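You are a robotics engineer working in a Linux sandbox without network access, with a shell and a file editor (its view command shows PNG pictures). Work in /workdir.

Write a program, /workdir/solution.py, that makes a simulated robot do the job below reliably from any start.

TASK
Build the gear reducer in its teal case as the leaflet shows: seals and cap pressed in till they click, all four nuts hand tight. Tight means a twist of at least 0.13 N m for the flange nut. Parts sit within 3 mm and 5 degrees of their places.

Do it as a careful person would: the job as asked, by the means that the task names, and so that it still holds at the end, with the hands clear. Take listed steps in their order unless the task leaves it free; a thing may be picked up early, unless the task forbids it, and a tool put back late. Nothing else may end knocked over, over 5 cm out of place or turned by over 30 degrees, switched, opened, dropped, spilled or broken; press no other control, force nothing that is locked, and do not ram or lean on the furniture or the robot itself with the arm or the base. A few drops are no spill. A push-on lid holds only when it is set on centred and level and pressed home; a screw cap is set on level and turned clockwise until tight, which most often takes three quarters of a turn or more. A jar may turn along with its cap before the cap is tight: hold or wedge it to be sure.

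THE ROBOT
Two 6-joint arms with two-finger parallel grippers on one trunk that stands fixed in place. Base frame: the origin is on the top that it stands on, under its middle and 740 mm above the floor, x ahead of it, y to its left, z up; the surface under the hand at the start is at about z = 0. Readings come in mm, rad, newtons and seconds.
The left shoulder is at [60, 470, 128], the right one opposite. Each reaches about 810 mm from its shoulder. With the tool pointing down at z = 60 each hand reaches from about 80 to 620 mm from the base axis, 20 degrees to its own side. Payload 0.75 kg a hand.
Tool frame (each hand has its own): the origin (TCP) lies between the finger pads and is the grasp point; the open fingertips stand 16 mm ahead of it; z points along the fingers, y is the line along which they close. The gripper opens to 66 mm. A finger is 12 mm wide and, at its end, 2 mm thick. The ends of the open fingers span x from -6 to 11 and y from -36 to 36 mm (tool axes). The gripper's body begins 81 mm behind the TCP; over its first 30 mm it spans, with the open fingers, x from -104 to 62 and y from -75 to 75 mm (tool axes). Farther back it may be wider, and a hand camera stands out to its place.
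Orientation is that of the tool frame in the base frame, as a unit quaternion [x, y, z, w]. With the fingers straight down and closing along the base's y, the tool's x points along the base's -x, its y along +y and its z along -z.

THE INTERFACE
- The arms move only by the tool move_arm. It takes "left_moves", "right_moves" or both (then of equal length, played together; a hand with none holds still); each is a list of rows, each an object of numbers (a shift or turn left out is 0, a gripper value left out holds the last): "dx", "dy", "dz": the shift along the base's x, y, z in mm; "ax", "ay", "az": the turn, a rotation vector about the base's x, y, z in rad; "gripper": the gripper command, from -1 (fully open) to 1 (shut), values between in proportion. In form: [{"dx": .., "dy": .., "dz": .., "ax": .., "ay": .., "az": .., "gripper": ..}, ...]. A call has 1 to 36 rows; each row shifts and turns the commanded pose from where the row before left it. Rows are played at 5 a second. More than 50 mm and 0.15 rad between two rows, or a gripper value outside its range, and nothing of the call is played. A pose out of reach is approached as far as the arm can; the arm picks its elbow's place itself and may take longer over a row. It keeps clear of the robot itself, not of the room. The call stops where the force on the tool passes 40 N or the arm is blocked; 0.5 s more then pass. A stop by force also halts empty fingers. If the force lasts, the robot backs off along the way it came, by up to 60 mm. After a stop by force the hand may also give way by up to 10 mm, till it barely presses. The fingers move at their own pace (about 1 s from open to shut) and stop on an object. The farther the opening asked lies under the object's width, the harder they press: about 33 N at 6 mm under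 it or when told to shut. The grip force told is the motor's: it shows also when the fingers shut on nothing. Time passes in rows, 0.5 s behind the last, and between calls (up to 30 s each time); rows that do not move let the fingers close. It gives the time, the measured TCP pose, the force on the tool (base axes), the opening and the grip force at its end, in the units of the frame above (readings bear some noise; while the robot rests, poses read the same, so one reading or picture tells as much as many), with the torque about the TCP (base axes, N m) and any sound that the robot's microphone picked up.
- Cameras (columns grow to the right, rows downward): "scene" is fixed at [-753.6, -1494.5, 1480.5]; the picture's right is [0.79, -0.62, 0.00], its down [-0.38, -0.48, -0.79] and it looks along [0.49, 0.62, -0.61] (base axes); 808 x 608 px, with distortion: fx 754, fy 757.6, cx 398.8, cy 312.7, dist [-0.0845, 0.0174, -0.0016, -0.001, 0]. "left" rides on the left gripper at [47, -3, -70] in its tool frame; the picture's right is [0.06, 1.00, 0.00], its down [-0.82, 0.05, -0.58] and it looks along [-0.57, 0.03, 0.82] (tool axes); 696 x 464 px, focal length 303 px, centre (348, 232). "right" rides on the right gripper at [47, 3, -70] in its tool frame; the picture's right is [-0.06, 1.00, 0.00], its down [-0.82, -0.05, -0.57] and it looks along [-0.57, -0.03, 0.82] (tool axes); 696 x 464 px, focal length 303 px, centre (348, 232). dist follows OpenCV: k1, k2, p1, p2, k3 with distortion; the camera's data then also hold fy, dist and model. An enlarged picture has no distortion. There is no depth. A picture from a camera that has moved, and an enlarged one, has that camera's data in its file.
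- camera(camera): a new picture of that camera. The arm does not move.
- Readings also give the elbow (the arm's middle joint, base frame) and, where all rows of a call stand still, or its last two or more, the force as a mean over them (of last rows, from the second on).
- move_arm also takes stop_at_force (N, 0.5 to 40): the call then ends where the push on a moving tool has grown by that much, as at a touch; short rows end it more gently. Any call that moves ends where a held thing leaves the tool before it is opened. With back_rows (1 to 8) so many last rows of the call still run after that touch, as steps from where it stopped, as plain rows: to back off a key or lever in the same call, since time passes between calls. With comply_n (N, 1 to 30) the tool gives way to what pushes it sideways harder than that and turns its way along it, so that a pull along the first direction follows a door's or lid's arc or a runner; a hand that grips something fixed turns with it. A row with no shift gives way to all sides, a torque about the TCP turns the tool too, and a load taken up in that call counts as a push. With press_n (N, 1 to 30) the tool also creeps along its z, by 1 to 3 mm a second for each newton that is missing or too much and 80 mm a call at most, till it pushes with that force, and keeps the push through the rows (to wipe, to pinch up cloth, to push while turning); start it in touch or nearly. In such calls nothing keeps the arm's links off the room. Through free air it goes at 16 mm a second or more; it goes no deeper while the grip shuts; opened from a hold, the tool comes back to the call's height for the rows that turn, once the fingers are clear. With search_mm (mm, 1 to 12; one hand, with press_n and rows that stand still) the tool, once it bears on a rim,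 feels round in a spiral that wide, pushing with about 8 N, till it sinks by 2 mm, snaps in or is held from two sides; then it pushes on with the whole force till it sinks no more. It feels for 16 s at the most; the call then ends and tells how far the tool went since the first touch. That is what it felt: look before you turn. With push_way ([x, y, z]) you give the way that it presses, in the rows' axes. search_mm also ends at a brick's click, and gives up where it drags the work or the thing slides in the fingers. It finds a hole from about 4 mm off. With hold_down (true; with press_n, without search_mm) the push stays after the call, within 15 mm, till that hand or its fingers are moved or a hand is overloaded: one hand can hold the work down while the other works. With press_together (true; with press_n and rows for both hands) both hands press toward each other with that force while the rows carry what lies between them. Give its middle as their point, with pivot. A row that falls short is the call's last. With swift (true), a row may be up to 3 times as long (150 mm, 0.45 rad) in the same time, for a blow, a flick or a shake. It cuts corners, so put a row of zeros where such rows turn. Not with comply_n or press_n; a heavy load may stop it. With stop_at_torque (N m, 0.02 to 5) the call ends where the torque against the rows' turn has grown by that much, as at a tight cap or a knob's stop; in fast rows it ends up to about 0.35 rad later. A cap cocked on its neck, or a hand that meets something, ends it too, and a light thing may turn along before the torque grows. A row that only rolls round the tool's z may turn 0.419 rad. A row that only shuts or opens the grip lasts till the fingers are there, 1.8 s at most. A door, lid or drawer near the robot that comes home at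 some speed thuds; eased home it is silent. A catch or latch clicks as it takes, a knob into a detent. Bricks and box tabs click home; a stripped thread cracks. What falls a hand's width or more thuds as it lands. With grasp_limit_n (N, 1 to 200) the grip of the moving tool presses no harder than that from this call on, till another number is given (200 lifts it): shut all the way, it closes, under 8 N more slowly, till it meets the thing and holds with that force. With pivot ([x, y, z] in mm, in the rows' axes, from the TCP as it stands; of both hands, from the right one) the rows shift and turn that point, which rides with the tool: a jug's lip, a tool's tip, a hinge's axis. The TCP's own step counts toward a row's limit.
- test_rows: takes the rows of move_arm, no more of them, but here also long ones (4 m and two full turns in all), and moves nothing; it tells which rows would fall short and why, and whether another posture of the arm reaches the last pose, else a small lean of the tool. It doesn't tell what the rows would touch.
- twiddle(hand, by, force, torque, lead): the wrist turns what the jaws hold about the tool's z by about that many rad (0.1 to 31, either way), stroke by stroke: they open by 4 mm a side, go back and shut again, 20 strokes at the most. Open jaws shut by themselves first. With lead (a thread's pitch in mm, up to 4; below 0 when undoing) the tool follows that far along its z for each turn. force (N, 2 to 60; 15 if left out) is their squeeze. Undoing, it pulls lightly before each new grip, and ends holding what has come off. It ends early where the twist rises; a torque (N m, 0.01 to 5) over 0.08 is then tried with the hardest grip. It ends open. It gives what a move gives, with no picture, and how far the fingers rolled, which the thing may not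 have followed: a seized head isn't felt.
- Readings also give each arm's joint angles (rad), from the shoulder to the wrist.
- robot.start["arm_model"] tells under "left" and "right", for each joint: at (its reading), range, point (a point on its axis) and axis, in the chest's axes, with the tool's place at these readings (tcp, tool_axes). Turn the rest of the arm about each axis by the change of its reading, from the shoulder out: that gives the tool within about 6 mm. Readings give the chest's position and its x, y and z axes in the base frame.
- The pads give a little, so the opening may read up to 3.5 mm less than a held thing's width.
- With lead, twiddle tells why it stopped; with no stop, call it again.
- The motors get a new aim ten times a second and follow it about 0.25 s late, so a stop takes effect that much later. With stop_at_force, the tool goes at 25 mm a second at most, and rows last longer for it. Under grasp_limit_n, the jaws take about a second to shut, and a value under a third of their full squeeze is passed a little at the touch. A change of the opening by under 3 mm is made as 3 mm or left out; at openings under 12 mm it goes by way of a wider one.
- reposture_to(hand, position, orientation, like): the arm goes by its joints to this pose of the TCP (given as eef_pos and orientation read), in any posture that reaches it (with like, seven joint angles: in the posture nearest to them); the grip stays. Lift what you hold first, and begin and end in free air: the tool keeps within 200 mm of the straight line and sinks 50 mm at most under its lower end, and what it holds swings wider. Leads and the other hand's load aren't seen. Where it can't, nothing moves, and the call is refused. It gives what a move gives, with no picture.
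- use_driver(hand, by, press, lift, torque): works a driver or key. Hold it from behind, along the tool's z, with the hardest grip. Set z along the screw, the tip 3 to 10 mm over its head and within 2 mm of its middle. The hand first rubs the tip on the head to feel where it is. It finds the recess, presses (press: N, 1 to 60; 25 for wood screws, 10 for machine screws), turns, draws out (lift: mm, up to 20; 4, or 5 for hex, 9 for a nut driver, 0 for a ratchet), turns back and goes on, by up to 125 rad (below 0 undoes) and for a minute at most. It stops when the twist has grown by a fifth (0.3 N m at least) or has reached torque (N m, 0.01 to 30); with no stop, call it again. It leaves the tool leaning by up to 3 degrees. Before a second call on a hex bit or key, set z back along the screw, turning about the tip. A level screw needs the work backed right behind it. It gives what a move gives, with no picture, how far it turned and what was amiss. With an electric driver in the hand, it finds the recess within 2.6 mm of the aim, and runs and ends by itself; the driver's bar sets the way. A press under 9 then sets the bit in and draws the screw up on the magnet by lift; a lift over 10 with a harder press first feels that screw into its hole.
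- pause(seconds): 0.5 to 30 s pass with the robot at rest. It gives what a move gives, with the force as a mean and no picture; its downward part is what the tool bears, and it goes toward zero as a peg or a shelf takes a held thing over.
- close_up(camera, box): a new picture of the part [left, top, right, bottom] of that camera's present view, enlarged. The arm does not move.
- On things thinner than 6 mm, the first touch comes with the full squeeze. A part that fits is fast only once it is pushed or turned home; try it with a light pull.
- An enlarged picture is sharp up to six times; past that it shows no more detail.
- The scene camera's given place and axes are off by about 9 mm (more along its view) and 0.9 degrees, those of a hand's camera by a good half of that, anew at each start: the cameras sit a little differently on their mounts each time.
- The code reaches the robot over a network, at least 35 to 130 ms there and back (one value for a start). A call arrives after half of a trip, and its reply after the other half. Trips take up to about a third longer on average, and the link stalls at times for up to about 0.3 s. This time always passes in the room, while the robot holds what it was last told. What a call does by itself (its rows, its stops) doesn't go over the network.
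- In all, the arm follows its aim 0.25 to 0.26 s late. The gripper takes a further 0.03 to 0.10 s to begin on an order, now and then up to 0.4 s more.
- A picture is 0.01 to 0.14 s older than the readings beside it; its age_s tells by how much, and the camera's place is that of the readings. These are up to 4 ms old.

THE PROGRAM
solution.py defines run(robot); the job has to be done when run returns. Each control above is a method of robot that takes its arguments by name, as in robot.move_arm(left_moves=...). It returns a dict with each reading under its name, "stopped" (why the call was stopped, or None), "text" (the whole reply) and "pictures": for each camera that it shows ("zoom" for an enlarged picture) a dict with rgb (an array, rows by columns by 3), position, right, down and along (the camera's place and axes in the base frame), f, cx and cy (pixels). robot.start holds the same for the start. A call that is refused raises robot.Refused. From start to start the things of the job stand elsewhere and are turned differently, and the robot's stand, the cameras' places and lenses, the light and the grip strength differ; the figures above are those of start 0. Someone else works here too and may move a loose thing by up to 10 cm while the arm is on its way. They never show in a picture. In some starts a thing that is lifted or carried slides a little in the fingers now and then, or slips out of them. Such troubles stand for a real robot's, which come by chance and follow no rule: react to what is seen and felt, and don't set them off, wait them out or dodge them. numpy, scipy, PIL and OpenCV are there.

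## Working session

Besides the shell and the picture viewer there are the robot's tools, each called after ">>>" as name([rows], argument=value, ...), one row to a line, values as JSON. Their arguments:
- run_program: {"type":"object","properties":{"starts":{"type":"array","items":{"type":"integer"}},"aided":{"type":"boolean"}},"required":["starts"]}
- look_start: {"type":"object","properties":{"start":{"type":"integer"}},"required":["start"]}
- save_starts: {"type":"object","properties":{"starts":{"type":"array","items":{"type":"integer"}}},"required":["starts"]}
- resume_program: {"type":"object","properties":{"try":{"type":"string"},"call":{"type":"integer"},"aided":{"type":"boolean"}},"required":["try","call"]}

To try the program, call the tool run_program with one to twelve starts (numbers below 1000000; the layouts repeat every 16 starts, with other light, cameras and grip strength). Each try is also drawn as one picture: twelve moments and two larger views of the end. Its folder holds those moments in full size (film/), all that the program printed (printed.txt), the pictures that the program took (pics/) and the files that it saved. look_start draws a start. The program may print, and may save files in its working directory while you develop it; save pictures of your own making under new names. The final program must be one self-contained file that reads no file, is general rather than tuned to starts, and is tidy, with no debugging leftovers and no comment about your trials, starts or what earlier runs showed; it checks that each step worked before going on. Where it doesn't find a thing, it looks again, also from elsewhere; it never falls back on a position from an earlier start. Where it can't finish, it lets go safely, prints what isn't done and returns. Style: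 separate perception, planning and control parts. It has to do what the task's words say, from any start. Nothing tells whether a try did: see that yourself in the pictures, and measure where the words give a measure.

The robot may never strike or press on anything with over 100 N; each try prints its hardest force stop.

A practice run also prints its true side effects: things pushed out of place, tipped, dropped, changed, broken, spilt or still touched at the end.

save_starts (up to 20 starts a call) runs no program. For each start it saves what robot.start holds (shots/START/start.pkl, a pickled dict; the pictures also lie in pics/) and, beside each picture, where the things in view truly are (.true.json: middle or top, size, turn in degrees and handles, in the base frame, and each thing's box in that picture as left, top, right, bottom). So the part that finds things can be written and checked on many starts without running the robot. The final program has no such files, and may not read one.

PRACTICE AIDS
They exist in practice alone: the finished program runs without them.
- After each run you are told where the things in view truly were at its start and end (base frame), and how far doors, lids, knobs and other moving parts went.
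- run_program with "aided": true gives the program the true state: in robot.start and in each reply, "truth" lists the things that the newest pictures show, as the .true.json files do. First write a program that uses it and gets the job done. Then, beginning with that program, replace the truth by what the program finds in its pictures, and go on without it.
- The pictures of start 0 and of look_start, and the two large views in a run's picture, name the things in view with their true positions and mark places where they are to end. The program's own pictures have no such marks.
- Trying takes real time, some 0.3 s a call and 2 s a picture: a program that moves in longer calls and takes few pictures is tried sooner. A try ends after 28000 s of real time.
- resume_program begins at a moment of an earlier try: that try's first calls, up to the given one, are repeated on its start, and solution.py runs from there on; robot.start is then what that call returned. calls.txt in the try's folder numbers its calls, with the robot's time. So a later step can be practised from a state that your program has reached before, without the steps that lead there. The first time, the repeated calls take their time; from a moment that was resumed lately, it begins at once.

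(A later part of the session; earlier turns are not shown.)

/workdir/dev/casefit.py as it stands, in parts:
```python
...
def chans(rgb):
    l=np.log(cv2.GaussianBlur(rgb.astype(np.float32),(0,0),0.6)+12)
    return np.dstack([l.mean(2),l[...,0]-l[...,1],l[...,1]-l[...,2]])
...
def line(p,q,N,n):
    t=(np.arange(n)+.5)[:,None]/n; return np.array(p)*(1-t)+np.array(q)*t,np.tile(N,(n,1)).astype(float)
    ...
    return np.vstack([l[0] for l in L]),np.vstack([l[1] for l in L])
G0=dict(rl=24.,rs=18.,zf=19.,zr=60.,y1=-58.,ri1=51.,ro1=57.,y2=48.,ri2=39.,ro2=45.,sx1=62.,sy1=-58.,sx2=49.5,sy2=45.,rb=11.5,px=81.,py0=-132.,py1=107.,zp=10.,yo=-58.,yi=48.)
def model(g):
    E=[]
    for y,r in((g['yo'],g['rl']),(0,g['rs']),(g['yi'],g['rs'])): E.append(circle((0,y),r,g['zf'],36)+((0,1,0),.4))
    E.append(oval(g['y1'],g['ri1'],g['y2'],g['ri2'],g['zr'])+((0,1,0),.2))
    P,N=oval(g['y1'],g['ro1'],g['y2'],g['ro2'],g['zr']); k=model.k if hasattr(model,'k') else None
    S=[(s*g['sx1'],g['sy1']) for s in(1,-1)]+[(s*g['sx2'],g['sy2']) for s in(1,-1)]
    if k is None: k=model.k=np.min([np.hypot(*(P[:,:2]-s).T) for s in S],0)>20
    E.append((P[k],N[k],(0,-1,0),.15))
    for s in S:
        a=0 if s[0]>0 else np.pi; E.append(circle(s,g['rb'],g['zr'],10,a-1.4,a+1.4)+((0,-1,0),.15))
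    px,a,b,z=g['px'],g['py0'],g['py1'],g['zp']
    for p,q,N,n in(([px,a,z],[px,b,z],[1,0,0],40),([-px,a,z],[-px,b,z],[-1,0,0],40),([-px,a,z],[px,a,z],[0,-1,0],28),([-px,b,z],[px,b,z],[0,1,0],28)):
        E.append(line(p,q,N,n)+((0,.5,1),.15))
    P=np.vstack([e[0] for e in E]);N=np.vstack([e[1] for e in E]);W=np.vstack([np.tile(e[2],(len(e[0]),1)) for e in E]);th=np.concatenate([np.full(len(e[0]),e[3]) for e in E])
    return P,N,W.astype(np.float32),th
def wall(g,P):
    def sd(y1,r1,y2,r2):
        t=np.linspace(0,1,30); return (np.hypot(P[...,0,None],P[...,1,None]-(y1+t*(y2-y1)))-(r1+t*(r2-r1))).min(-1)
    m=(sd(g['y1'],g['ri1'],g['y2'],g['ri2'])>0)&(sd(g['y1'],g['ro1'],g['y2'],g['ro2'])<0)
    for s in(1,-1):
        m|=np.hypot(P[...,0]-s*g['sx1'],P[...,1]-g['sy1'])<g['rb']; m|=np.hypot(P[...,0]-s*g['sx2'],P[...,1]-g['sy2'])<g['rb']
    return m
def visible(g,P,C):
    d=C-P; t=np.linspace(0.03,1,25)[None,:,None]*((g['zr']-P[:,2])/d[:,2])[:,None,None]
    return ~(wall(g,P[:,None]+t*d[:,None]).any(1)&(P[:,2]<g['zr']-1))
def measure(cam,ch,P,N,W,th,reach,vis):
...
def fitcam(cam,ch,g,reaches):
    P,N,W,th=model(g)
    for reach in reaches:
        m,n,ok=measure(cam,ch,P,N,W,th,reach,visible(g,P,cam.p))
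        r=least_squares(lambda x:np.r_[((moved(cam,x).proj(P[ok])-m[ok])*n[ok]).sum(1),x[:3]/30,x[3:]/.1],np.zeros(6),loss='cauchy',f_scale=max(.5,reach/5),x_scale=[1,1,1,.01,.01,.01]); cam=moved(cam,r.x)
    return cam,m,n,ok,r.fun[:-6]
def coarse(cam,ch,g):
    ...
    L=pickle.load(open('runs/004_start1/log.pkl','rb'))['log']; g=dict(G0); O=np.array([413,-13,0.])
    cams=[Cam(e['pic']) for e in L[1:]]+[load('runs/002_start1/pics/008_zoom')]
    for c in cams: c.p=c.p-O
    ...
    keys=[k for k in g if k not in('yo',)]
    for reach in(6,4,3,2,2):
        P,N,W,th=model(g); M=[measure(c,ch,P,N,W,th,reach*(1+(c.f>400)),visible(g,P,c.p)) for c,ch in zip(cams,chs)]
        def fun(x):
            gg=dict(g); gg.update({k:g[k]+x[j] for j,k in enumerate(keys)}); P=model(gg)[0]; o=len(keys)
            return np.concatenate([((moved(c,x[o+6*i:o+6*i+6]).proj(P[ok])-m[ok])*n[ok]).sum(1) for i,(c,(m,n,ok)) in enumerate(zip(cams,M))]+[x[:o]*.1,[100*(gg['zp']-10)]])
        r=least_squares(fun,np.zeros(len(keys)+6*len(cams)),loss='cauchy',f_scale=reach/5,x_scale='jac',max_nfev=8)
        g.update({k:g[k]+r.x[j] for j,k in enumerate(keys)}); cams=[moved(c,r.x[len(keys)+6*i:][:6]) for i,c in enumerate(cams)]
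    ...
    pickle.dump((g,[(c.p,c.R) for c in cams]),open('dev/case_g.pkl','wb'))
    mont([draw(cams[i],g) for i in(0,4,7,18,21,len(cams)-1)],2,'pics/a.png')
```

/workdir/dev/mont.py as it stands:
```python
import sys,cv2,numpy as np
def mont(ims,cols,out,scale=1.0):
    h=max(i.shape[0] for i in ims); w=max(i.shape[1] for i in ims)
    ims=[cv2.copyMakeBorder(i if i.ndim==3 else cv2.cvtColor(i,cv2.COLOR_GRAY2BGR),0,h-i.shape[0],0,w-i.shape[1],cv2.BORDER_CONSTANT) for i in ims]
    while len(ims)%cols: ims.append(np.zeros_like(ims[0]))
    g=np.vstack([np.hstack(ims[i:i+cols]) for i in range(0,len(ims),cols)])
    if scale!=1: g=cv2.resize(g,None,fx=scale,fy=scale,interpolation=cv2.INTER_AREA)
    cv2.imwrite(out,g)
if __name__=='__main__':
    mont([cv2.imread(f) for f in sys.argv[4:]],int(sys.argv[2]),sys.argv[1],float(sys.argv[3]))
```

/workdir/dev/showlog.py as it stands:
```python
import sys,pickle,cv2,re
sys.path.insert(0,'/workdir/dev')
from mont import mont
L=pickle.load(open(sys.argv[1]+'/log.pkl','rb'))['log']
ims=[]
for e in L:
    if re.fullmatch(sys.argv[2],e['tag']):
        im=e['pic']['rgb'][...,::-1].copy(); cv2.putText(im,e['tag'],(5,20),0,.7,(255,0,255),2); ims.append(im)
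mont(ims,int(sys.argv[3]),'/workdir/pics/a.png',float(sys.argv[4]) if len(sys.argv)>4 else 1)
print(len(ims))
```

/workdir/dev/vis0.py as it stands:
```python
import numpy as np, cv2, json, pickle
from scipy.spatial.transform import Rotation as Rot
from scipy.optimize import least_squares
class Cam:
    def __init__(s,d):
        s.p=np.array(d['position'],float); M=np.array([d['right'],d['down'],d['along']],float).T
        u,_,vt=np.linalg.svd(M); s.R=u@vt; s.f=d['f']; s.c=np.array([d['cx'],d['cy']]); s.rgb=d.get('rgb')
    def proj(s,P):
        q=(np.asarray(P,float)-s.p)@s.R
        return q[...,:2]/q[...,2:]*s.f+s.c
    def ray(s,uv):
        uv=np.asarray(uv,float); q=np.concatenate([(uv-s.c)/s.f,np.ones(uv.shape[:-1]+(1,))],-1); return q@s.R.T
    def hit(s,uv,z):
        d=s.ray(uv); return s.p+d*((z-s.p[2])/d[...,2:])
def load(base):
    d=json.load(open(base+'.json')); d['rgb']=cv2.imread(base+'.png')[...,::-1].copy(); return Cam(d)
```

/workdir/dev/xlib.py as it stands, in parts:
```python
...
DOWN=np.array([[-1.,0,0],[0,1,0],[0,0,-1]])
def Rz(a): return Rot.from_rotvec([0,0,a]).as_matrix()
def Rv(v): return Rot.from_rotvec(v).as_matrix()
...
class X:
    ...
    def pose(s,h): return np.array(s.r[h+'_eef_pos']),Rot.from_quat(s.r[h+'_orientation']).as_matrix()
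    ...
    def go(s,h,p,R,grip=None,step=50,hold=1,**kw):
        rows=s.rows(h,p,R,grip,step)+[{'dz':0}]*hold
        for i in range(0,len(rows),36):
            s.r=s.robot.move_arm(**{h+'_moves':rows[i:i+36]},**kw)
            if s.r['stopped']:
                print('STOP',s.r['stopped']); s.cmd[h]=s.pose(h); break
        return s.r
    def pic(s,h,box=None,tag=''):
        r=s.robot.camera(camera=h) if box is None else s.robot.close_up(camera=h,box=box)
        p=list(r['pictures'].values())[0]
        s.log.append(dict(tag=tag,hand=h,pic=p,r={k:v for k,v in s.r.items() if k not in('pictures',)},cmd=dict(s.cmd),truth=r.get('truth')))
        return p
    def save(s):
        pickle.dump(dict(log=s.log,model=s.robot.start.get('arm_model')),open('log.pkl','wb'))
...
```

View /workdir/pics/a.png

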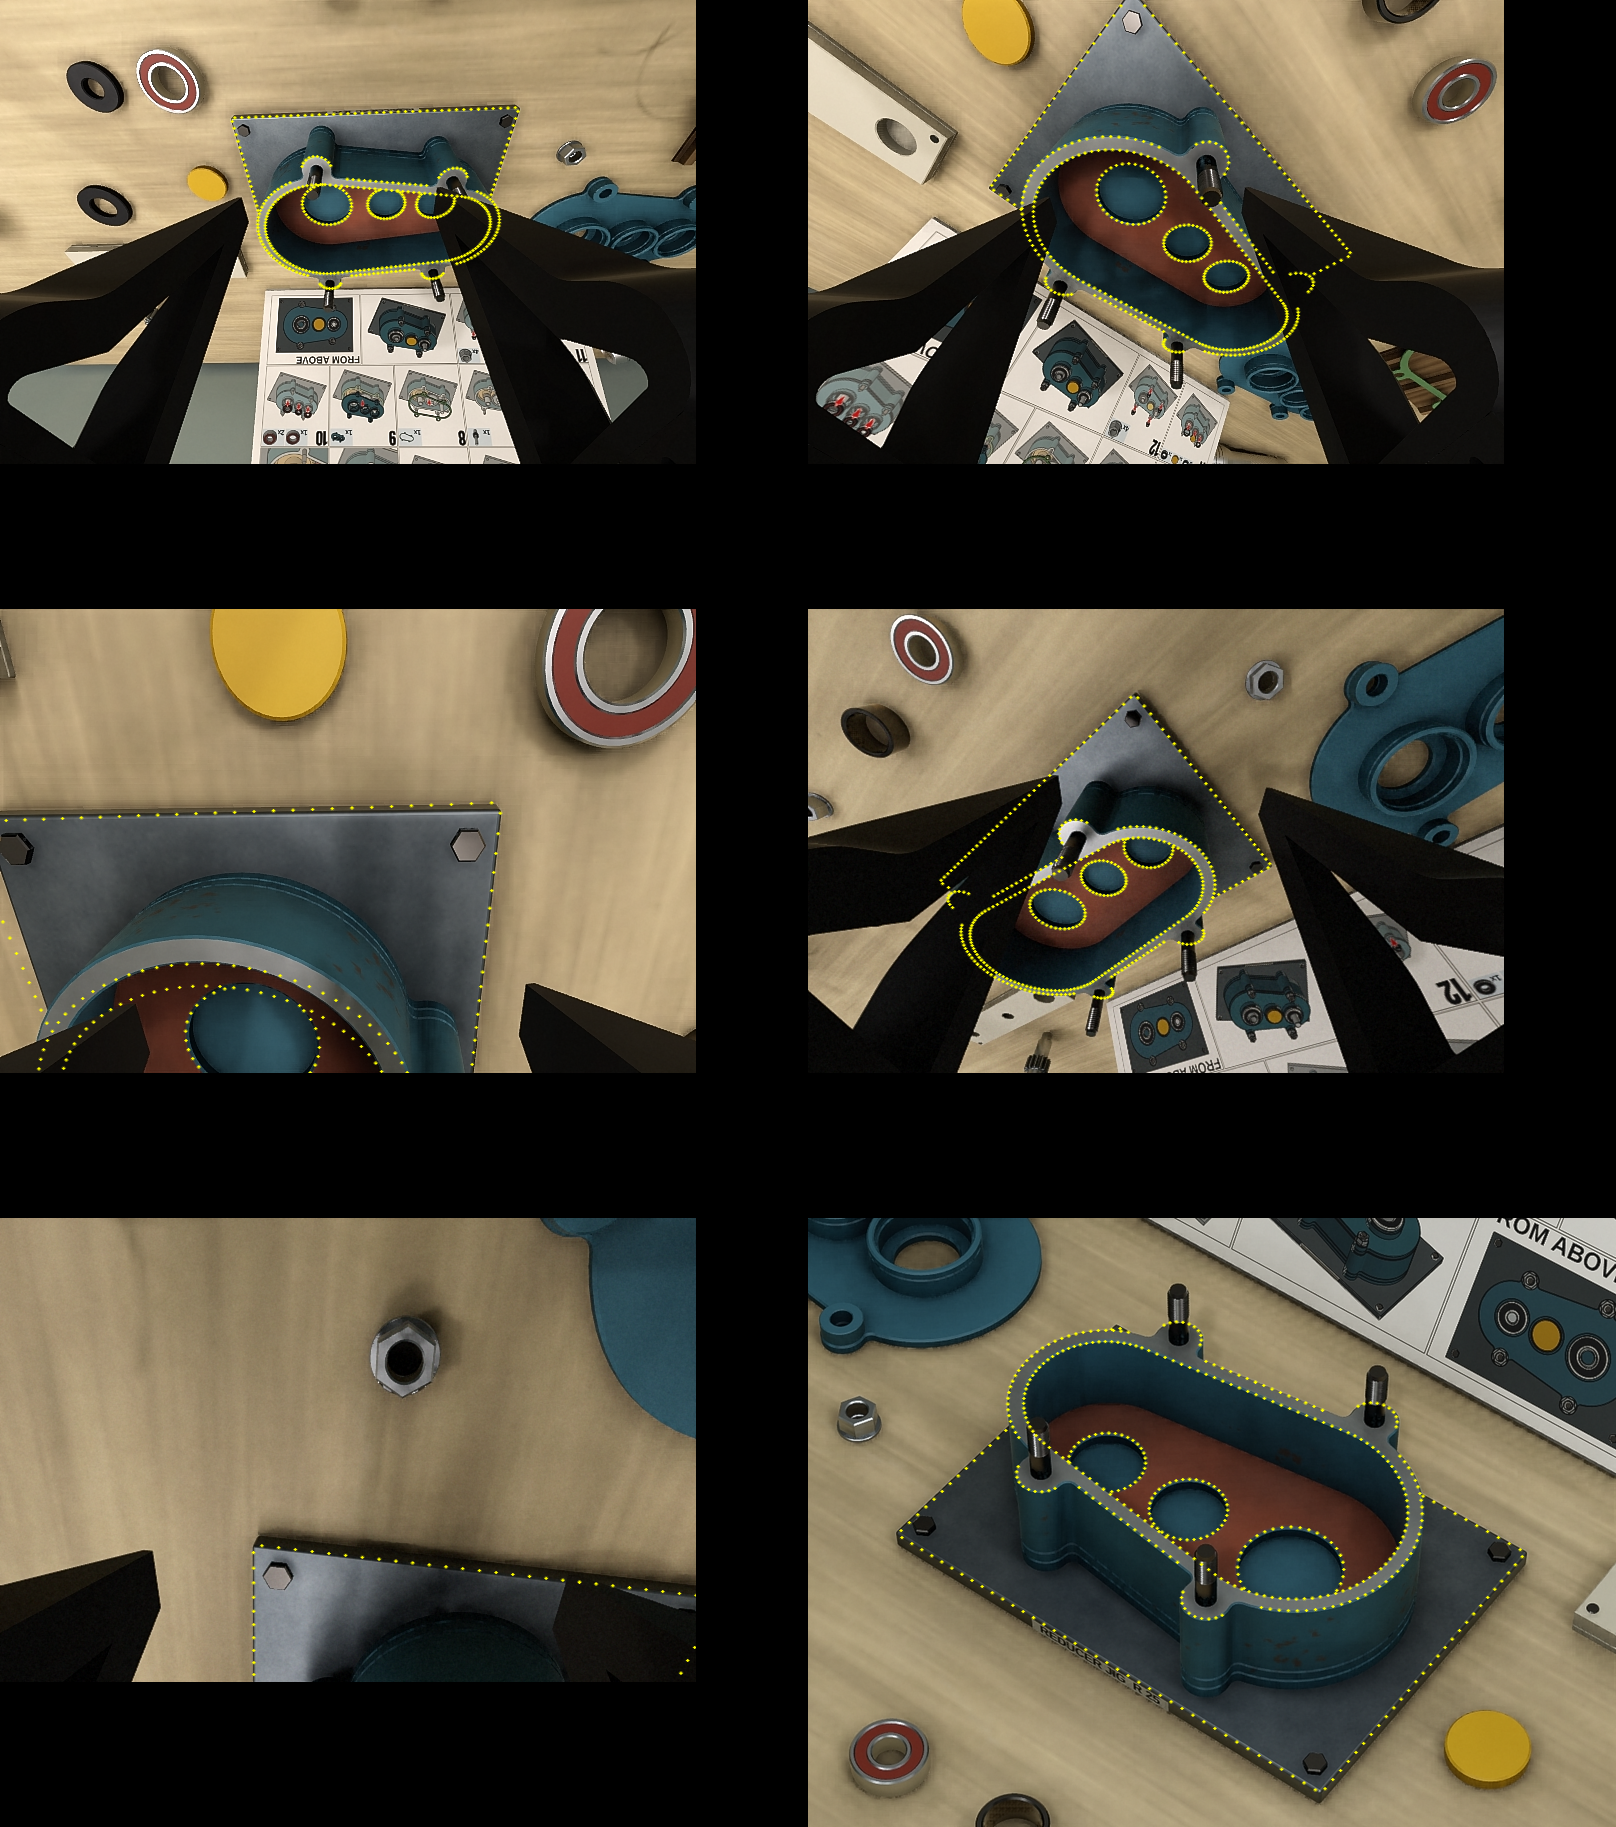

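```bash
cd /workdir; python3 - <<'E'
s=open('dev/casefit.py').read()
s=s.replace("E.append(line(p,q,N,n)+((0,.5,1),.15))","E.append(line(p,q,N,n)+((0,.5,1),.2)); E.append(line(p[:2]+[0],q[:2]+[0],N,n//2)+((1,0,0),.3))")
s=s.replace("return ~(wall(g,P[:,None]+t*d[:,None]).any(1)&(P[:,2]<g['zr']-1))","""N=model(g)[1]
    return ~(wall(g,P[:,None]+t*d[:,None]).any(1)&(P[:,2]<g['zr']-1))&((P[:,2]>1)|((d*N).sum(1)>.25*d[:,2]))""")
s=s.replace("[x[:o]*.1,[100*(gg['zp']-10)]]","[x[:o]*.1]")
s=s.replace("cams=[Cam(e['pic']) for e in L[1:]]+","cams=[Cam(L[i]['pic']) for i in (1,2,3,5,6,7,9,13,14,15,17,19,21,23,27,28)]+")
s=s.replace("(0,4,7,18,21,len(cams)-1)","(1,4,12,len(cams)-1)")
s=s.replace("G0=dict(","G0=dict(rl=24.,rs=18.,zf=19.,zr=62.,y1=-58.,ri1=51.,ro1=57.3,y2=47.5,ri2=37.,ro2=44.,sx1=63.,sy1=-58.,sx2=50.5,sy2=44.,rb=11.,px=81.,py0=-132.,py1=106.,zp=10.,yo=-58.,yi=48.)\nG1=dict(")
s=s.replace("(6,4,3,2,2)","(4,3,2,2,1.5,1.5,1.5)").replace("max_nfev=8","max_nfev=15")
open('dev/casefit.py','w').write(s)
E
time python3 dev/casefit.py | tail -22
```

```text
2 225 0.87
3 292 0.4
4 149 0.32
5 307 0.23
6 202 0.46
7 326 0.46
8 237 0.72
9 224 0.52
10 205 0.53
11 249 0.33
12 287 0.22
13 203 0.6
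14 273 0.33
15 109 0.3
16 292 0.52
0.2144693939130657 {'rl': 24.32, 'rs': 18.09, 'zf': 22.99, 'zr': 66.51, 'y1': -57.8, 'ri1': 51.18, 'ro1': 57.59, 'y2': 47.76, 'ri2': 36.9, 'ro2': 44.39, 'sx1': 63.37, 'sy1': -57.59, 'sx2': 50.86, 'sy2': 44.03, 'rb': 11.18, 'px': 83.25, 'py0': -134.15, 'py1': 107.82, 'zp': 7.58, 'yo': -58.0, 'yi': 47.95}
0.2031671002868526 {'rl': 24.37, 'rs': 18.13, 'zf': 23.72, 'zr': 67.19, 'y1': -57.8, 'ri1': 51.23, 'ro1': 57.66, 'y2': 47.86, 'ri2': 36.94, 'ro2': 44.37, 'sx1': 63.56, 'sy1': -57.53, 'sx2': 50.92, 'sy2': 44.03, 'rb': 11.18, 'px': 83.38, 'py0': -134.28, 'py1': 107.96, 'zp': 8.01, 'yo': -58.0, 'yi': 48.0}
0.19211833584493204 {'rl': 24.37, 'rs': 18.13, 'zf': 23.81, 'zr': 67.22, 'y1': -57.77, 'ri1': 51.26, 'ro1': 57.67, 'y2': 47.81, 'ri2': 36.99, 'ro2': 44.4, 'sx1': 63.6, 'sy1': -57.54, 'sx2': 50.98, 'sy2': 44.05, 'rb': 11.15, 'px': 83.38, 'py0': -134.28, 'py1': 107.94, 'zp': 8.06, 'yo': -58.0, 'yi': 48.02}
0.19111416207798687 {'rl': 24.38, 'rs': 18.13, 'zf': 23.83, 'zr': 67.22, 'y1': -57.78, 'ri1': 51.28, 'ro1': 57.68, 'y2': 47.81, 'ri2': 37.0, 'ro2': 44.4, 'sx1': 63.6, 'sy1': -57.55, 'sx2': 50.97, 'sy2': 44.04, 'rb': 11.15, 'px': 83.39, 'py0': -134.3, 'py1': 107.95, 'zp': 8.07, 'yo': -58.0, 'yi': 48.01}
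0.18138116340520014 {'rl': 24.37, 'rs': 18.12, 'zf': 23.87, 'zr': 67.22, 'y1': -57.74, 'ri1': 51.33, 'ro1': 57.7, 'y2': 47.76, 'ri2': 37.07, 'ro2': 44.41, 'sx1': 63.64, 'sy1': -57.56, 'sx2': 51.01, 'sy2': 44.06, 'rb': 11.13, 'px': 83.4, 'py0': -134.29, 'py1': 107.95, 'zp': 8.07, 'yo': -58.0, 'yi': 48.03}
0.1818747072988093 {'rl': 24.37, 'rs': 18.12, 'zf': 23.89, 'zr': 67.22, 'y1': -57.73, 'ri1': 51.35, 'ro1': 57.71, 'y2': 47.77, 'ri2': 37.08, 'ro2': 44.4, 'sx1': 63.65, 'sy1': -57.57, 'sx2': 50.99, 'sy2': 44.06, 'rb': 11.12, 'px': 83.39, 'py0': -134.29, 'py1': 107.96, 'zp': 8.08, 'yo': -58.0, 'yi': 48.03}
0.17983830030273185 {'rl': 24.37, 'rs': 18.12, 'zf': 23.87, 'zr': 67.2, 'y1': -57.73, 'ri1': 51.36, 'ro1': 57.72, 'y2': 47.77, 'ri2': 37.08, 'ro2': 44.4, 'sx1': 63.65, 'sy1': -57.57, 'sx2': 51.0, 'sy2': 44.06, 'rb': 11.12, 'px': 83.4, 'py0': -134.3, 'py1': 107.96, 'zp': 8.07, 'yo': -58.0, 'yi': 48.04}
real	0m27.602s
user	0m41.613s
sys	0m0.276s
```

```bash
cd /workdir; cat > dev/err1.py <<'E'
import sys; sys.path.insert(0,'/workdir/dev')
from casefit import *
np.set_printoptions(precision=2,suppress=True,linewidth=200)
g=pickle.load(open('dev/case_g.pkl','rb'))[0]
out={}
for st,O in((1,[413,-13,0]),(2,[363,-13,0]),(5,[363,37,0]),(6,[363,-13,0])):
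    D=pickle.load(open(f'runs/004_start{st}/log.pkl','rb')); L=D['log']; O=np.array(O,float); out[st]=[]
    for i in range(1,29,2):
        e=L[i]; h=e['hand']; c0=Cam(e['pic']); c0.p=c0.p-O; ch=chans(c0.rgb)
        c,m,n,ok,res=fitcam(coarse(c0,ch,g),ch,g,[12,10,8,6,4,3,2])
        dR=c.R@c0.R.T; tcp=np.array(e['r'][h+'_eef_pos'])-O; tcp2=c.p+dR@(tcp-c0.p)
        print(st,h[0],ok.sum(),np.median(abs(res)).round(2),'tcp',tcp+O,'dtcp',tcp2-tcp,'rot',np.degrees(Rot.from_matrix(dR).as_rotvec()),np.array(e['r'][h+'_joint angles'])[[0,1,3,4,5,6]])
        out[st].append((h,e['r'],c0.p+O,c0.R,c.p+O,c.R,ok.sum(),np.median(abs(res))))
pickle.dump(out,open('dev/err1.pkl','wb'))
E
python3 dev/err1.py
```

```text
1 r 287 0.19 tcp [299.2 -59.3 201.2] dtcp [-7.16 15.68  0.57] rot [-0.05 -5.31  1.39] [ 1.05  0.43  1.06 -0.01  1.66  1.05]
1 r 263 0.2 tcp [316.3 -58.4 154. ] dtcp [-6.94 14.97  0.67] rot [-0.16 -5.29  1.91] [ 1.02  0.45  1.18 -0.01  1.51  1.02]
1 r 293 0.17 tcp [359.3 -98.4 135.7] dtcp [-6.23  6.22  1.83] rot [-0.48 -5.29  2.1 ] [0.89 0.45 1.24 0.   1.48 0.09]
1 r 331 0.19 tcp [ 368.7 -138.8  138.8] dtcp [0.14 0.26 2.94] rot [-0.45 -4.8   2.32] [ 0.81  0.36  1.37  0.01  1.44 -0.76]
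1 r 238 0.17 tcp [258.3 -23.2 147.3] dtcp [-7.83 16.44  0.04] rot [ 0.42 -5.19  1.87] [ 1.16  0.48  1.15 -0.01  1.52  1.16]
1 r 196 0.23 tcp [220.8 -62.1 118.5] dtcp [-8.24 16.02  1.3 ] rot [ 0.69 -4.84  2.62] [ 1.2   0.33  1.49 -0.01  1.36  1.2 ]
1 r 323 0.14 tcp [ 301.7 -116.9  246.7] dtcp [-6.7  10.35  2.75] rot [-0.35 -5.23  1.1 ] [ 0.97  0.27  1.15 -0.    1.75  0.37]
1 l 243 0.2 tcp [300.   62.1 201.1] dtcp [ 0.11 -0.75  3.87] rot [-1.43  2.65  1.29] [ 1.04  0.41  1.08 -0.01  1.65  1.04]
1 l 207 0.18 tcp [317.6  58.4 153.9] dtcp [ 0.64 -0.32  3.75] rot [-1.6   2.52  1.69] [ 1.02  0.46  1.18 -0.01  1.51  1.02]
1 l 253 0.17 tcp [357.8  97.7 134.6] dtcp [-0.3  -0.16  4.2 ] rot [-2.22  2.4   2.04] [ 0.9   0.45  1.24 -0.    1.48  0.1 ]
1 l 317 0.21 tcp [369.5 137.8 137.1] dtcp [0.13 0.81 4.25] rot [-2.57  2.39  2.06] [ 0.82  0.37  1.37  0.01  1.44 -0.76]
1 l 216 0.26 tcp [260.4  24.4 148.9] dtcp [0.83 0.55 3.12] rot [-1.22  2.75  1.75] [ 1.15  0.48  1.15 -0.01  1.52  1.15]
1 l 176 0.28 tcp [221.8  63.5 117.7] dtcp [0.03 0.55 3.71] rot [-1.01  2.96  2.36] [ 1.2   0.33  1.49 -0.01  1.36  1.2 ]
1 l 275 0.16 tcp [300.1 115.5 253.4] dtcp [-0.48 -0.4   4.46] rot [-1.88  2.64  0.94] [ 0.98  0.27  1.13 -0.01  1.76  0.38]
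2 r 281 0.2 tcp [295.6 -62.8 194.1] dtcp [1.49 2.23 0.34] rot [1.72 1.8  1.76] [ 1.05  0.4   1.13 -0.01  1.62  1.05]
2 r 268 0.32 tcp [315.8 -58.2 148.9] dtcp [1.69 1.89 0.01] rot [1.7  1.67 1.43] [ 1.02  0.46  1.19 -0.01  1.49  1.02]
2 r 281 0.22 tcp [356.2 -97.1 132.4] dtcp [-0.76  0.9   0.69] rot [1.96 2.41 1.34] [ 0.9   0.45  1.25 -0.    1.47  0.1 ]
2 r 366 0.21 tcp [ 368.5 -139.2  135. ] dtcp [-2.31 -1.43  0.6 ] rot [1.74 2.4  1.25] [ 0.81  0.37  1.37  0.01  1.44 -0.76]
2 r 258 0.23 tcp [258.4 -23.5 147.6] dtcp [ 2.2   1.77 -0.14] rot [1.44 1.94 1.44] [ 1.16  0.48  1.16 -0.01  1.51  1.15]
2 r 207 0.24 tcp [220.1 -63.5 116.5] dtcp [ 1.77  1.19 -0.32] rot [1.38 2.   1.04] [ 1.2   0.33  1.5  -0.01  1.35  1.2 ]
2 r 294 0.15 tcp [ 299.7 -115.9  246.9] dtcp [-0.23  2.79  1.74] rot [1.65 2.51 2.  ] [ 0.98  0.26  1.16 -0.    1.74  0.37]
2 l 287 0.28 tcp [295.1  64.8 201.4] dtcp [-6.99 -7.54 -2.55] rot [-1.54  0.22 -0.96] [1.04 0.38 1.13 0.01 1.62 1.04]
2 l 292 0.24 tcp [315.8  64.  157.3] dtcp [-6.03 -7.2  -2.81] rot [-1.66  0.23 -0.79] [1.01 0.42 1.22 0.01 1.49 1.  ]
2 l 239 0.16 tcp [358.9 100.  153.3] dtcp [-6.2  -1.67 -3.31] rot [-2.25  0.32 -0.66] [0.88 0.43 1.23 0.02 1.5  0.08]
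2 l 328 0.34 tcp [370.  140.2 143.5] dtcp [-3.36  2.12 -3.22] rot [-2.19  0.27 -0.53] [ 0.81  0.38  1.34  0.02  1.48 -0.77]
2 l 256 0.26 tcp [258.7  23.9 155. ] dtcp [-6.16 -6.7  -3.84] rot [-1.56  0.32 -0.78] [1.15 0.46 1.16 0.   1.52 1.15]
2 l 176 0.26 tcp [219.1  60.3 122.8] dtcp [-6.28 -6.51 -4.18] rot [-1.52  0.42 -0.52] [1.2  0.33 1.49 0.   1.35 1.2 ]
2 l 273 0.2 tcp [301.  116.3 255.6] dtcp [-6.51 -3.17 -2.3 ] rot [-1.95  0.59 -1.16] [0.97 0.27 1.13 0.01 1.77 0.38]
5 r 240 0.19 tcp [299.1 -62.  198.3] dtcp [ 7.51  1.18 -0.49] rot [1.55 0.51 3.47] [ 1.04  0.41  1.1  -0.    1.63  1.04]
5 r 249 0.19 tcp [317.3 -59.2 154.6] dtcp [ 7.33  1.17 -0.66] rot [1.58 0.37 3.34] [ 1.01  0.45  1.19 -0.    1.5   1.01]
5 r 263 0.22 tcp [358.7 -99.  138.8] dtcp [ 5.71  6.08 -1.39] rot [1.85 0.17 3.18] [0.89 0.45 1.24 0.01 1.48 0.09]
5 r 371 0.38 tcp [ 369.2 -140.   138.5] dtcp [ 2.06  8.19 -1.68] rot [2.06 0.59 3.27] [ 0.81  0.37  1.36  0.02  1.45 -0.76]
5 r 268 0.28 tcp [259.5 -24.  148.8] dtcp [ 6.84  0.71 -0.87] rot [1.6  0.51 3.32] [ 1.15  0.47  1.17 -0.    1.5   1.15]
5 r 208 0.25 tcp [220.4 -61.7 119.5] dtcp [ 5.94  1.76 -1.07] rot [1.51 0.59 2.93] [ 1.2   0.33  1.5  -0.    1.34  1.2 ]
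5 r 242 0.41 tcp [ 299.8 -118.1  248. ] dtcp [-26.01  11.22  -4.97] rot [ 0.18 -7.21  2.72] [0.97 0.26 1.16 0.01 1.75 0.37]
5 l 283 0.37 tcp [299.2  63.2 202.7] dtcp [ 4.17 -7.58 -9.62] rot [ 3.89 -5.66 -0.4 ] [1.04 0.4  1.1  0.   1.64 1.04]
5 l 188 0.32 tcp [317.8  61.  158.3] dtcp [-10.58  -9.41 -14.76] rot [  4.99 -12.05  -0.69] [1.01 0.44 1.19 0.   1.5  1.01]
5 l 127 0.37 tcp [360.   99.6 144.1] dtcp [-12.07   5.03  -9.39] rot [  1.64 -12.1   -1.69] [0.88 0.44 1.23 0.02 1.49 0.08]
5 l 271 0.42 tcp [369.2 140.8 140.9] dtcp [ 4.48  2.59 -9.26] rot [ 4.79 -5.03 -1.96] [ 0.81  0.37  1.35  0.02  1.47 -0.76]
5 l 251 0.41 tcp [259.3  24.9 152.8] dtcp [  4.76  -7.08 -10.47] rot [ 3.08 -6.05 -1.25] [ 1.15  0.46  1.17 -0.    1.5   1.15]
5 l 196 0.26 tcp [219.5  61.7 121.3] dtcp [  5.73  -6.75 -10.78] rot [ 2.79 -6.11 -2.52] [ 1.2   0.32  1.5  -0.01  1.34  1.2 ]
5 l 217 0.29 tcp [300.5 120.1 252.9] dtcp [-25.14   4.31 -20.13] rot [  2.4  -12.92   0.27] [0.96 0.26 1.15 0.01 1.76 0.36]
6 r 272 0.23 tcp [297.2 -62.7 198.5] dtcp [1.67 6.01 2.26] rot [ 1.1  -0.72  1.21] [ 1.04  0.4   1.11 -0.01  1.63  1.04]
6 r 250 0.27 tcp [316.6 -58.3 155.1] dtcp [1.87 5.5  2.31] rot [ 1.04 -0.88  1.09] [ 1.02  0.45  1.18 -0.01  1.51  1.02]
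6 r 256 0.23 tcp [359.7 -98.2 138.2] dtcp [1.48 5.94 2.5 ] rot [ 1.41 -0.91  1.  ] [0.89 0.45 1.23 0.01 1.48 0.09]
6 r 335 0.31 tcp [ 368.9 -139.3  136.8] dtcp [-0.1   5.89  2.73] rot [ 1.76 -1.02  1.  ] [ 0.81  0.37  1.37  0.02  1.44 -0.76]
6 r 259 0.3 tcp [260.6 -24.9 151. ] dtcp [1.38 5.59 1.33] rot [ 1.11 -0.74  1.07] [ 1.15  0.47  1.16 -0.01  1.51  1.15]
6 r 209 0.27 tcp [223.8 -63.6 120.6] dtcp [1.07 5.6  1.53] rot [ 1.08 -0.6   0.88] [ 1.19  0.33  1.49 -0.01  1.36  1.19]
6 r 260 0.41 tcp [ 298.9 -117.2  244.5] dtcp [-28.78   6.74  -5.8 ] rot [ 1.36 -8.37  1.34] [0.97 0.26 1.17 0.   1.74 0.38]
6 l 286 0.3 tcp [297.3  63.4 199.4] dtcp [ 3.04 -0.86 -0.6 ] rot [ 2.19 -2.65  0.2 ] [ 1.05  0.4   1.1  -0.01  1.64  1.04]
6 l 250 0.26 tcp [317.7  60.5 154.3] dtcp [ 2.77 -0.69 -1.01] rot [ 2.25 -2.62 -0.06] [ 1.01  0.45  1.18 -0.01  1.51  1.01]
6 l 200 0.16 tcp [358.3  98.1 136.5] dtcp [ 4.36  2.39 -1.17] rot [ 1.83 -2.35 -0.22] [ 0.9   0.45  1.24 -0.    1.48  0.09]
6 l 299 0.43 tcp [369.6 139.  135.9] dtcp [ 6.37  2.94 -0.9 ] rot [ 1.9  -2.06 -0.4 ] [ 0.81  0.37  1.36  0.01  1.44 -0.76]
6 l 245 0.33 tcp [260.3  24.2 149.1] dtcp [ 3.03 -0.55 -1.97] rot [ 1.89 -3.08 -0.11] [ 1.15  0.48  1.15 -0.01  1.52  1.15]
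6 l 179 0.29 tcp [220.3  64.  116.8] dtcp [ 4.07  0.57 -2.31] rot [ 1.71 -3.1  -0.74] [ 1.2   0.33  1.5  -0.01  1.35  1.2 ]
6 l 228 0.17 tcp [302.3 117.5 243.7] dtcp [4.72 1.35 0.27] rot [ 1.96 -2.34  0.37] [ 0.97  0.27  1.16 -0.01  1.74  0.37]
```

```bash
cd /workdir; cat > dev/err2.py <<'E'
import sys; sys.path.insert(0,'/workdir/dev')
from vis0 import *
np.set_printoptions(precision=2,suppress=True,linewidth=200)
out=pickle.load(open('dev/err1.pkl','rb'))
J=[0,1,3,4,5,6]
def fk(m,q):
    R=np.eye(3); t=np.zeros(3)
    for j,qq in zip(J,q):
        a=np.array(m['axis'][j]); a/=np.linalg.norm(a); Rj=Rot.from_rotvec(a*(qq-m['at'][j])).as_matrix(); p=np.array(m['point'][j])
        t=t+R@(p-Rj@p); R=R@Rj
    return R@np.array(m['tcp'])+t+[0,0,128],R@Rot.from_matrix(np.array(m['tool_axes']).T).as_matrix()
bad={(5,6),(5,8),(5,9),(5,13),(6,6)}
for st in out:
  M=pickle.load(open(f'runs/004_start{st}/log.pkl','rb'))['model']
  for h in('right','left'):
    obs=[o for i,o in enumerate(out[st]) if o[0]==h and (st,i) not in bad]
    print(st,h,'fk err',np.array([fk(M[h],np.array(o[1][h+'_joint angles'])[J])[0]-o[1][h+'_eef_pos'] for o in obs])[[0,3,-1]].ravel())
    def fun(x):
        r=[]
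        for _,rd,p0,R0,p1,R1,_,_ in obs:
            q=np.array(rd[h+'_joint angles'])[J]; a,A=fk(M[h],q); b,B=fk(M[h],q+x[:6]); dR=B@A.T
            tcp=np.array(rd[h+'_eef_pos']); t=tcp+(b-a); p=t+dR@(p0-tcp)+B@x[6:9]; R=dR@R0@Rot.from_rotvec(x[9:12]).as_matrix()
            W=Rot.from_rotvec([0,0,x[15]]).as_matrix(); O=np.array([400,0,0]); p=W@(p-O)+O+x[12:15]; R=W@R
            # compare at a point 130 mm before the camera
            r+=[(p+R[:,2]*130-p1-R1[:,2]*130)/.3,np.degrees(Rot.from_matrix(R@R1.T).as_rotvec())/.15]
        return np.r_[np.concatenate(r),x[:6]/.1,x[6:9]/6,x[9:12]/.01,x[12:15]/[20,20,10],x[15]/.03]
    r=least_squares(fun,np.zeros(16),x_scale='jac'); x=r.x; res=r.fun[:-16].reshape(-1,6)*[.3,.3,.3,.15,.15,.15]
    print('   dq',np.degrees(x[:6]),'cam',x[6:9],np.degrees(x[9:12]),'base',x[12:15],np.degrees(x[15]).round(2),'rms',res.std(0))
E
python3 dev/err2.py
```

```text
1 right fk err [ 0.37 -0.11 -0.44  0.25 -0.39  0.06  0.02 -0.02  0.39]
   dq [ 1.28  1.01 -0.26 -3.99 -3.21 -0.59] cam [ 9.1   4.   -2.92] [-0.52 -0.21 -0.15] base [-6.94  1.62  5.04] -0.37 rms [0.48 0.28 0.71 0.11 0.08 0.04]
1 left fk err [ 0.19 -0.06 -0.36 -0.45  0.11 -0.25 -0.18  0.12  0.09]
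   dq [-1.04  0.12  0.02  3.48 -0.02  0.79] cam [ 1.03 -1.98 -0.08] [-0.36  0.08  0.07] base [3.73 2.89 4.24] -0.29 rms [0.28 0.14 0.3  0.04 0.11 0.04]
2 right fk err [ 0.31  0.19  0.52  0.04 -0.53 -0.04  0.25  0.2  -0.25]
   dq [-0.83  0.36  0.21  2.28 -0.32 -2.37] cam [-0.2   3.11 -1.41] [-0.17  0.6   0.38] base [ 2.04 -2.85  2.7 ] 0.1 rms [0.29 0.13 0.48 0.08 0.13 0.03]
2 left fk err [ 0.53 -0.12  0.1   0.26  0.23  0.22  0.   -0.01  0.04]
   dq [-0.21 -0.21  0.32  1.46 -1.04 -1.11] cam [ 6.44 -3.56  1.11] [-0.48 -0.11 -0.06] base [ 1.53  0.31 -2.77] 0.02 rms [0.4  0.19 0.59 0.07 0.15 0.05]
5 right fk err [-0.16  0.1   0.31  0.32 -0.18  0.33 -0.46  0.17 -0.12]
   dq [-0.39  0.23 -0.37  1.3  -0.77 -3.73] cam [-6.43 -1.03  0.1 ] [-0.24  0.14  0.06] base [-0.73 -2.65 -1.11] 0.01 rms [0.26 0.2  0.39 0.07 0.11 0.08]
5 left fk err [ 0.55  0.36 -0.06 -0.13  0.06 -0.21 -0.13  0.06 -0.21]
   dq [ 2.   -1.01  1.63 -6.7  -0.26  1.26] cam [ 5.15 -3.55  0.39] [-0.03  0.23  0.17] base [  5.9  -12.12 -10.19] -0.09 rms [0.15 0.34 0.47 0.05 0.04 0.02]
6 right fk err [ 0.45  0.21 -0.28 -0.39 -0.06 -0.12 -0.04  0.21  0.05]
   dq [-0.12 -0.13  0.6   0.47 -1.83 -1.33] cam [-1.05  0.98 -0.85] [-0.49 -0.24 -0.19] base [-1.18  0.95  2.9 ] -0.13 rms [0.13 0.15 0.49 0.04 0.09 0.06]
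6 left fk err [-0.19  0.34  0.37  0.03  0.3  -0.16  0.14 -0.25 -0.11]
   dq [ 0.87  0.16  0.32 -2.84  0.16  1.19] cam [4.13 0.12 2.22] [-0.54  0.15  0.08] base [ 4.64 -4.06  3.26] -0.27 rms [0.26 0.19 0.7  0.08 0.15 0.05]
```

```bash
cd /workdir
cat > solution.py <<'E'
import sys; sys.path.insert(0,'/workdir/dev')
from xlib import *
from vis0 import Cam
def zoom_at(x,h,P,size,tag):
    p=x.pic(h,tag=tag+'_full'); c=Cam(p); uv=c.proj(P); s=size*c.f/((P-c.p)@c.R[:,2]); H,W=p['rgb'].shape[:2]
    s=min(s,460); uv=np.clip(uv,[s*.75,s*.5],[W-s*.75,H-s*.5]); x.pic(h,[int(uv[0]-s*.75),int(uv[1]-s*.5),int(uv[0]+s*.75),int(uv[1]+s*.5)],tag=tag)
def run(robot):
    x=X(robot)
    T={t['name']:np.array(t['centre']) for t in robot.start['truth']}
    x.go('left',[380,430,300],DOWN)
    x.go('right',[380,-430,300],DOWN)
    O=np.array([T['green gasket'][0]+110,T['green gasket'][1]-356,40])
    rng=np.random.default_rng(0)
    for h,sg in(('right',-1),('left',1)):
        sh=np.array([60,470*sg,0])
        x.go(h,[300,200*sg,200],Rz(-sg*.8)@DOWN)
        for g in(-1,-.5,0,.5,1):
            x.r=robot.move_arm(**{h+'_moves':[{'gripper':g},{'dz':0},{'dz':0},{'dz':0}]}); x.pic(h,[198,120,498,320],tag='finger')
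        zoom_at(x,'scene',x.pose(h)[0]+[0,0,40],200,'gripper')
        x.r=robot.move_arm(**{h+'_moves':[{'gripper':.3}]})
        for p,yaw,tilt,roll in[((-60,60,170),0,0,0),((-60,60,170),.8,0,0),((-60,100,170),1.5,0,0),((-20,60,170),.8,.3,0),((0,20,160),.8,.5,0),((-20,60,170),.8,0,.3),((-20,60,170),.8,0,-.3),((20,150,200),2.2,0,0),
                      ((-200,0,150),0,0,0),((-230,150,150),.6,0,0),((-100,300,200),1.2,.1,0),((50,300,200),1.8,.1,0),((100,250,200),2.,.1,0),((-100,100,300),.8,-.2,0),((-160,120,130),.8,.2,0),((-60,60,170),.8,0,0)]:
            R=Rz(-sg*yaw)@Rv([0,-tilt,0])@Rv([roll,0,0])@DOWN
            x.go(h,[O[0]+p[0],O[1]+sg*p[1],p[2]],R); x.pic(h,tag='case')
        if h=='left':
            x.r=robot.move_arm(**{h+'_moves':[{'gripper':-1}]})
            for k,S in(('green gasket',240),('gear case cover',240),('bronze output wheel',130)):
                P=T[k]; d=P-sh; yaw=np.arctan2(d[1],d[0]); u=np.array([np.cos(yaw),np.sin(yaw),0])
                R=Rz(yaw)@Rv([0,0.35,0])@DOWN
                p=P+u*0; p[2]=170 if S>200 else 90
                x.go(h,np.r_[p[:2],200],R,hold=0); x.go(h,p,R); zoom_at(x,h,P,S,k+'_top')
        x.go(h,[380,430*sg,300],DOWN)
    for k,S in(('green gasket',200),('gear case cover',200),('bronze output wheel',130),('hollow output shaft',130),('layshaft gear',130),('input pinion shaft',130)):
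        if k in T: zoom_at(x,'scene',T[k],S,k+'_scene')
    x.save()
E
```

```text
(no output)
```

>>> run_program(starts=[1,3,6], aided=true)

```text
start 1: the program ran to its end; ended at 105 s after 119 calls; force stops 0; side effects: none; picture: runs/007_start1/film.png
truly, at the start (base frame, mm): small ball bearing middle [218.0, -321.0, 6.0], turned -48.0 degrees; small ball bearing middle [91.0, -186.0, 6.0], turned 10.0 degrees; large ball bearing middle [189.0, -414.0, 6.0], turned -106.0 degrees; small ball bearing middle [231.0, 17.0, 6.0], turned -39.0 degrees; small ball bearing middle [77.0, -124.0, 6.0], turned -49.0 degrees; large ball bearing middle [297.0, -187.0, 6.0], turned 86.0 degrees; input pinion shaft middle [577.0, -307.0, 52.0], turned 108.0 degrees; layshaft gear middle [415.0, -478.0, 34.0], turned 163.0 degrees; bronze output wheel middle [181.0, 151.0, 13.0], turned -154.0 degrees; spacer sleeve middle [231.0, -53.0, 8.0], turned -171.0 degrees; green gasket middle [305.0, 344.0, 11.0], turned -90.0 degrees; gear case cover middle [475.0, 251.0, 12.0], turned -90.0 degrees; small oil seal middle [299.0, -252.0, 4.0], turned -109.0 degrees; blind cap middle [393.0, -191.0, 4.0], turned 27.0 degrees; large oil seal middle [417.0, -311.0, 4.0], turned 18.0 degrees; flange nut middle [107.0, 3.0, 6.0], turned 139.0 degrees
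truly, at the end (base frame, mm): small ball bearing middle [218.0, -321.0, 6.0], turned -48.0 degrees; small ball bearing middle [91.0, -186.0, 6.0], turned 10.0 degrees; large ball bearing middle [189.0, -414.0, 6.0], turned -106.0 degrees; small ball bearing middle [231.0, 17.0, 6.0], turned -39.0 degrees; small ball bearing middle [77.0, -124.0, 6.0], turned -49.0 degrees; large ball bearing middle [297.0, -187.0, 6.0], turned 86.0 degrees; input pinion shaft middle [577.0, -307.0, 52.0], turned 108.0 degrees; layshaft gear middle [415.0, -478.0, 34.0], turned 163.0 degrees; bronze output wheel middle [181.0, 151.0, 13.0], turned -154.0 degrees; spacer sleeve middle [231.0, -53.0, 8.0], turned -171.0 degrees; green gasket middle [305.0, 344.0, 11.0], turned -90.0 degrees; gear case cover middle [475.0, 251.0, 12.0], turned -90.0 degrees; small oil seal middle [299.0, -252.0, 4.0], turned -109.0 degrees; blind cap middle [393.0, -191.0, 4.0], turned 27.0 degrees; large oil seal middle [417.0, -311.0, 4.0], turned 18.0 degrees; flange nut middle [107.0, 3.0, 6.0], turned 139.0 degrees

start 3: the program ran to its end; ended at 112 s after 121 calls; force stops 0; side effects: none; picture: runs/007_start3/film.png
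truly, at the start (base frame, mm): small ball bearing middle [328.0, -431.0, 6.0], turned 147.0 degrees; small ball bearing middle [115.0, -114.0, 6.0], turned -51.0 degrees; large ball bearing middle [47.0, -289.0, 6.0], turned 162.0 degrees; small ball bearing middle [517.0, 2.0, 6.0], turned 107.0 degrees; small ball bearing middle [341.0, -357.0, 6.0], turned 142.0 degrees; large ball bearing middle [221.0, -136.0, 6.0], turned -152.0 degrees; hollow output shaft middle [313.0, -121.0, 44.0], turned -135.0 degrees; input pinion shaft middle [250.0, -347.0, 52.0], turned -72.0 degrees; layshaft gear middle [564.0, -378.0, 27.0], turned -90.0 degrees; bronze output wheel middle [173.0, 72.0, 13.0], turned -171.0 degrees; spacer sleeve middle [406.0, -180.0, 8.0], turned 13.0 degrees; green gasket middle [305.0, 344.0, 11.0], turned -90.0 degrees; gear case cover middle [475.0, 251.0, 12.0], turned -90.0 degrees; small oil seal middle [287.0, -207.0, 4.0], turned -83.0 degrees; blind cap middle [507.0, -468.0, 4.0], turned 171.0 degrees; large oil seal middle [409.0, -448.0, 4.0], turned 58.0 degrees
truly, at the end (base frame, mm): small ball bearing middle [328.0, -431.0, 6.0], turned 147.0 degrees; small ball bearing middle [115.0, -114.0, 6.0], turned -51.0 degrees; large ball bearing middle [47.0, -289.0, 6.0], turned 162.0 degrees; small ball bearing middle [517.0, 2.0, 6.0], turned 107.0 degrees; small ball bearing middle [341.0, -357.0, 6.0], turned 142.0 degrees; hollow output shaft middle [313.0, -121.0, 44.0], turned -135.0 degrees; input pinion shaft middle [250.0, -347.0, 52.0], turned -72.0 degrees; layshaft gear middle [564.0, -378.0, 27.0], turned -90.0 degrees; bronze output wheel middle [173.0, 72.0, 13.0], turned -171.0 degrees; spacer sleeve middle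 [406.0, -180.0, 8.0], turned 13.0 degrees; green gasket middle [305.0, 344.0, 11.0], turned -90.0 degrees; gear case cover middle [475.0, 251.0, 12.0], turned -90.0 degrees; small oil seal middle [287.0, -207.0, 4.0], turned -83.0 degrees; blind cap middle [507.0, -468.0, 4.0], turned 171.0 degrees; large oil seal middle [409.0, -448.0, 4.0], turned 58.0 degrees; flange nut middle [67.0, 166.0, 6.0], turned 111.0 degrees

start 6: the program ran to its end; ended at 109 s after 119 calls; force stops 0; side effects: none; picture: runs/007_start6/film.png
truly, at the start (base frame, mm): small ball bearing middle [230.0, -432.0, 6.0], turned 165.0 degrees; small ball bearing middle [85.0, -23.0, 6.0], turned -80.0 degrees; large ball bearing middle [220.0, -240.0, 6.0], turned -91.0 degrees; small ball bearing middle [254.0, -308.0, 6.0], turned 39.0 degrees; small ball bearing middle [191.0, -172.0, 6.0], turned 1.0 degrees; large ball bearing middle [376.0, -420.0, 6.0], turned 9.0 degrees; input pinion shaft middle [581.0, -266.0, 15.0], turned -90.0 degrees; layshaft gear middle [540.0, -376.0, 34.0], turned -27.0 degrees; bronze output wheel middle [133.0, 160.0, 13.0], turned 5.0 degrees; spacer sleeve middle [225.0, -90.0, 8.0], turned 165.0 degrees; green gasket middle [255.0, 344.0, 11.0], turned -90.0 degrees; gear case cover middle [462.0, 338.0, 12.0], turned -87.0 degrees; small oil seal middle [161.0, -96.0, 4.0], turned 143.0 degrees; blind cap middle [323.0, -336.0, 4.0], turned 108.0 degrees; large oil seal middle [318.0, -221.0, 4.0], turned -38.0 degrees; flange nut middle [236.0, 60.0, 6.0], turned -109.0 degrees
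truly, at the end (base frame, mm): small ball bearing middle [230.0, -432.0, 6.0], turned 165.0 degrees; small ball bearing middle [85.0, -23.0, 6.0], turned -80.0 degrees; small ball bearing middle [254.0, -308.0, 6.0], turned 39.0 degrees; small ball bearing middle [191.0, -172.0, 6.0], turned 1.0 degrees; large ball bearing middle [376.0, -420.0, 6.0], turned 9.0 degrees; hollow output shaft middle [460.0, -75.0, 44.0], turned 2.0 degrees; input pinion shaft middle [581.0, -266.0, 15.0], turned -90.0 degrees; layshaft gear middle [540.0, -376.0, 34.0], turned -27.0 degrees; bronze output wheel middle [133.0, 160.0, 13.0], turned 5.0 degrees; spacer sleeve middle [225.0, -90.0, 8.0], turned 165.0 degrees; green gasket middle [255.0, 344.0, 11.0], turned -90.0 degrees; gear case cover middle [462.0, 338.0, 12.0], turned -87.0 degrees; small oil seal middle [161.0, -96.0, 4.0], turned 143.0 degrees; blind cap middle [323.0, -336.0, 4.0], turned 108.0 degrees; large oil seal middle [318.0, -221.0, 4.0], turned -38.0 degrees; flange nut middle [236.0, 60.0, 6.0], turned -109.0 degrees
```

```bash
cd /workdir; python3 dev/showlog.py runs/007_start1 '(finger|gripper)' 3 0.7
```

```text
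12
```

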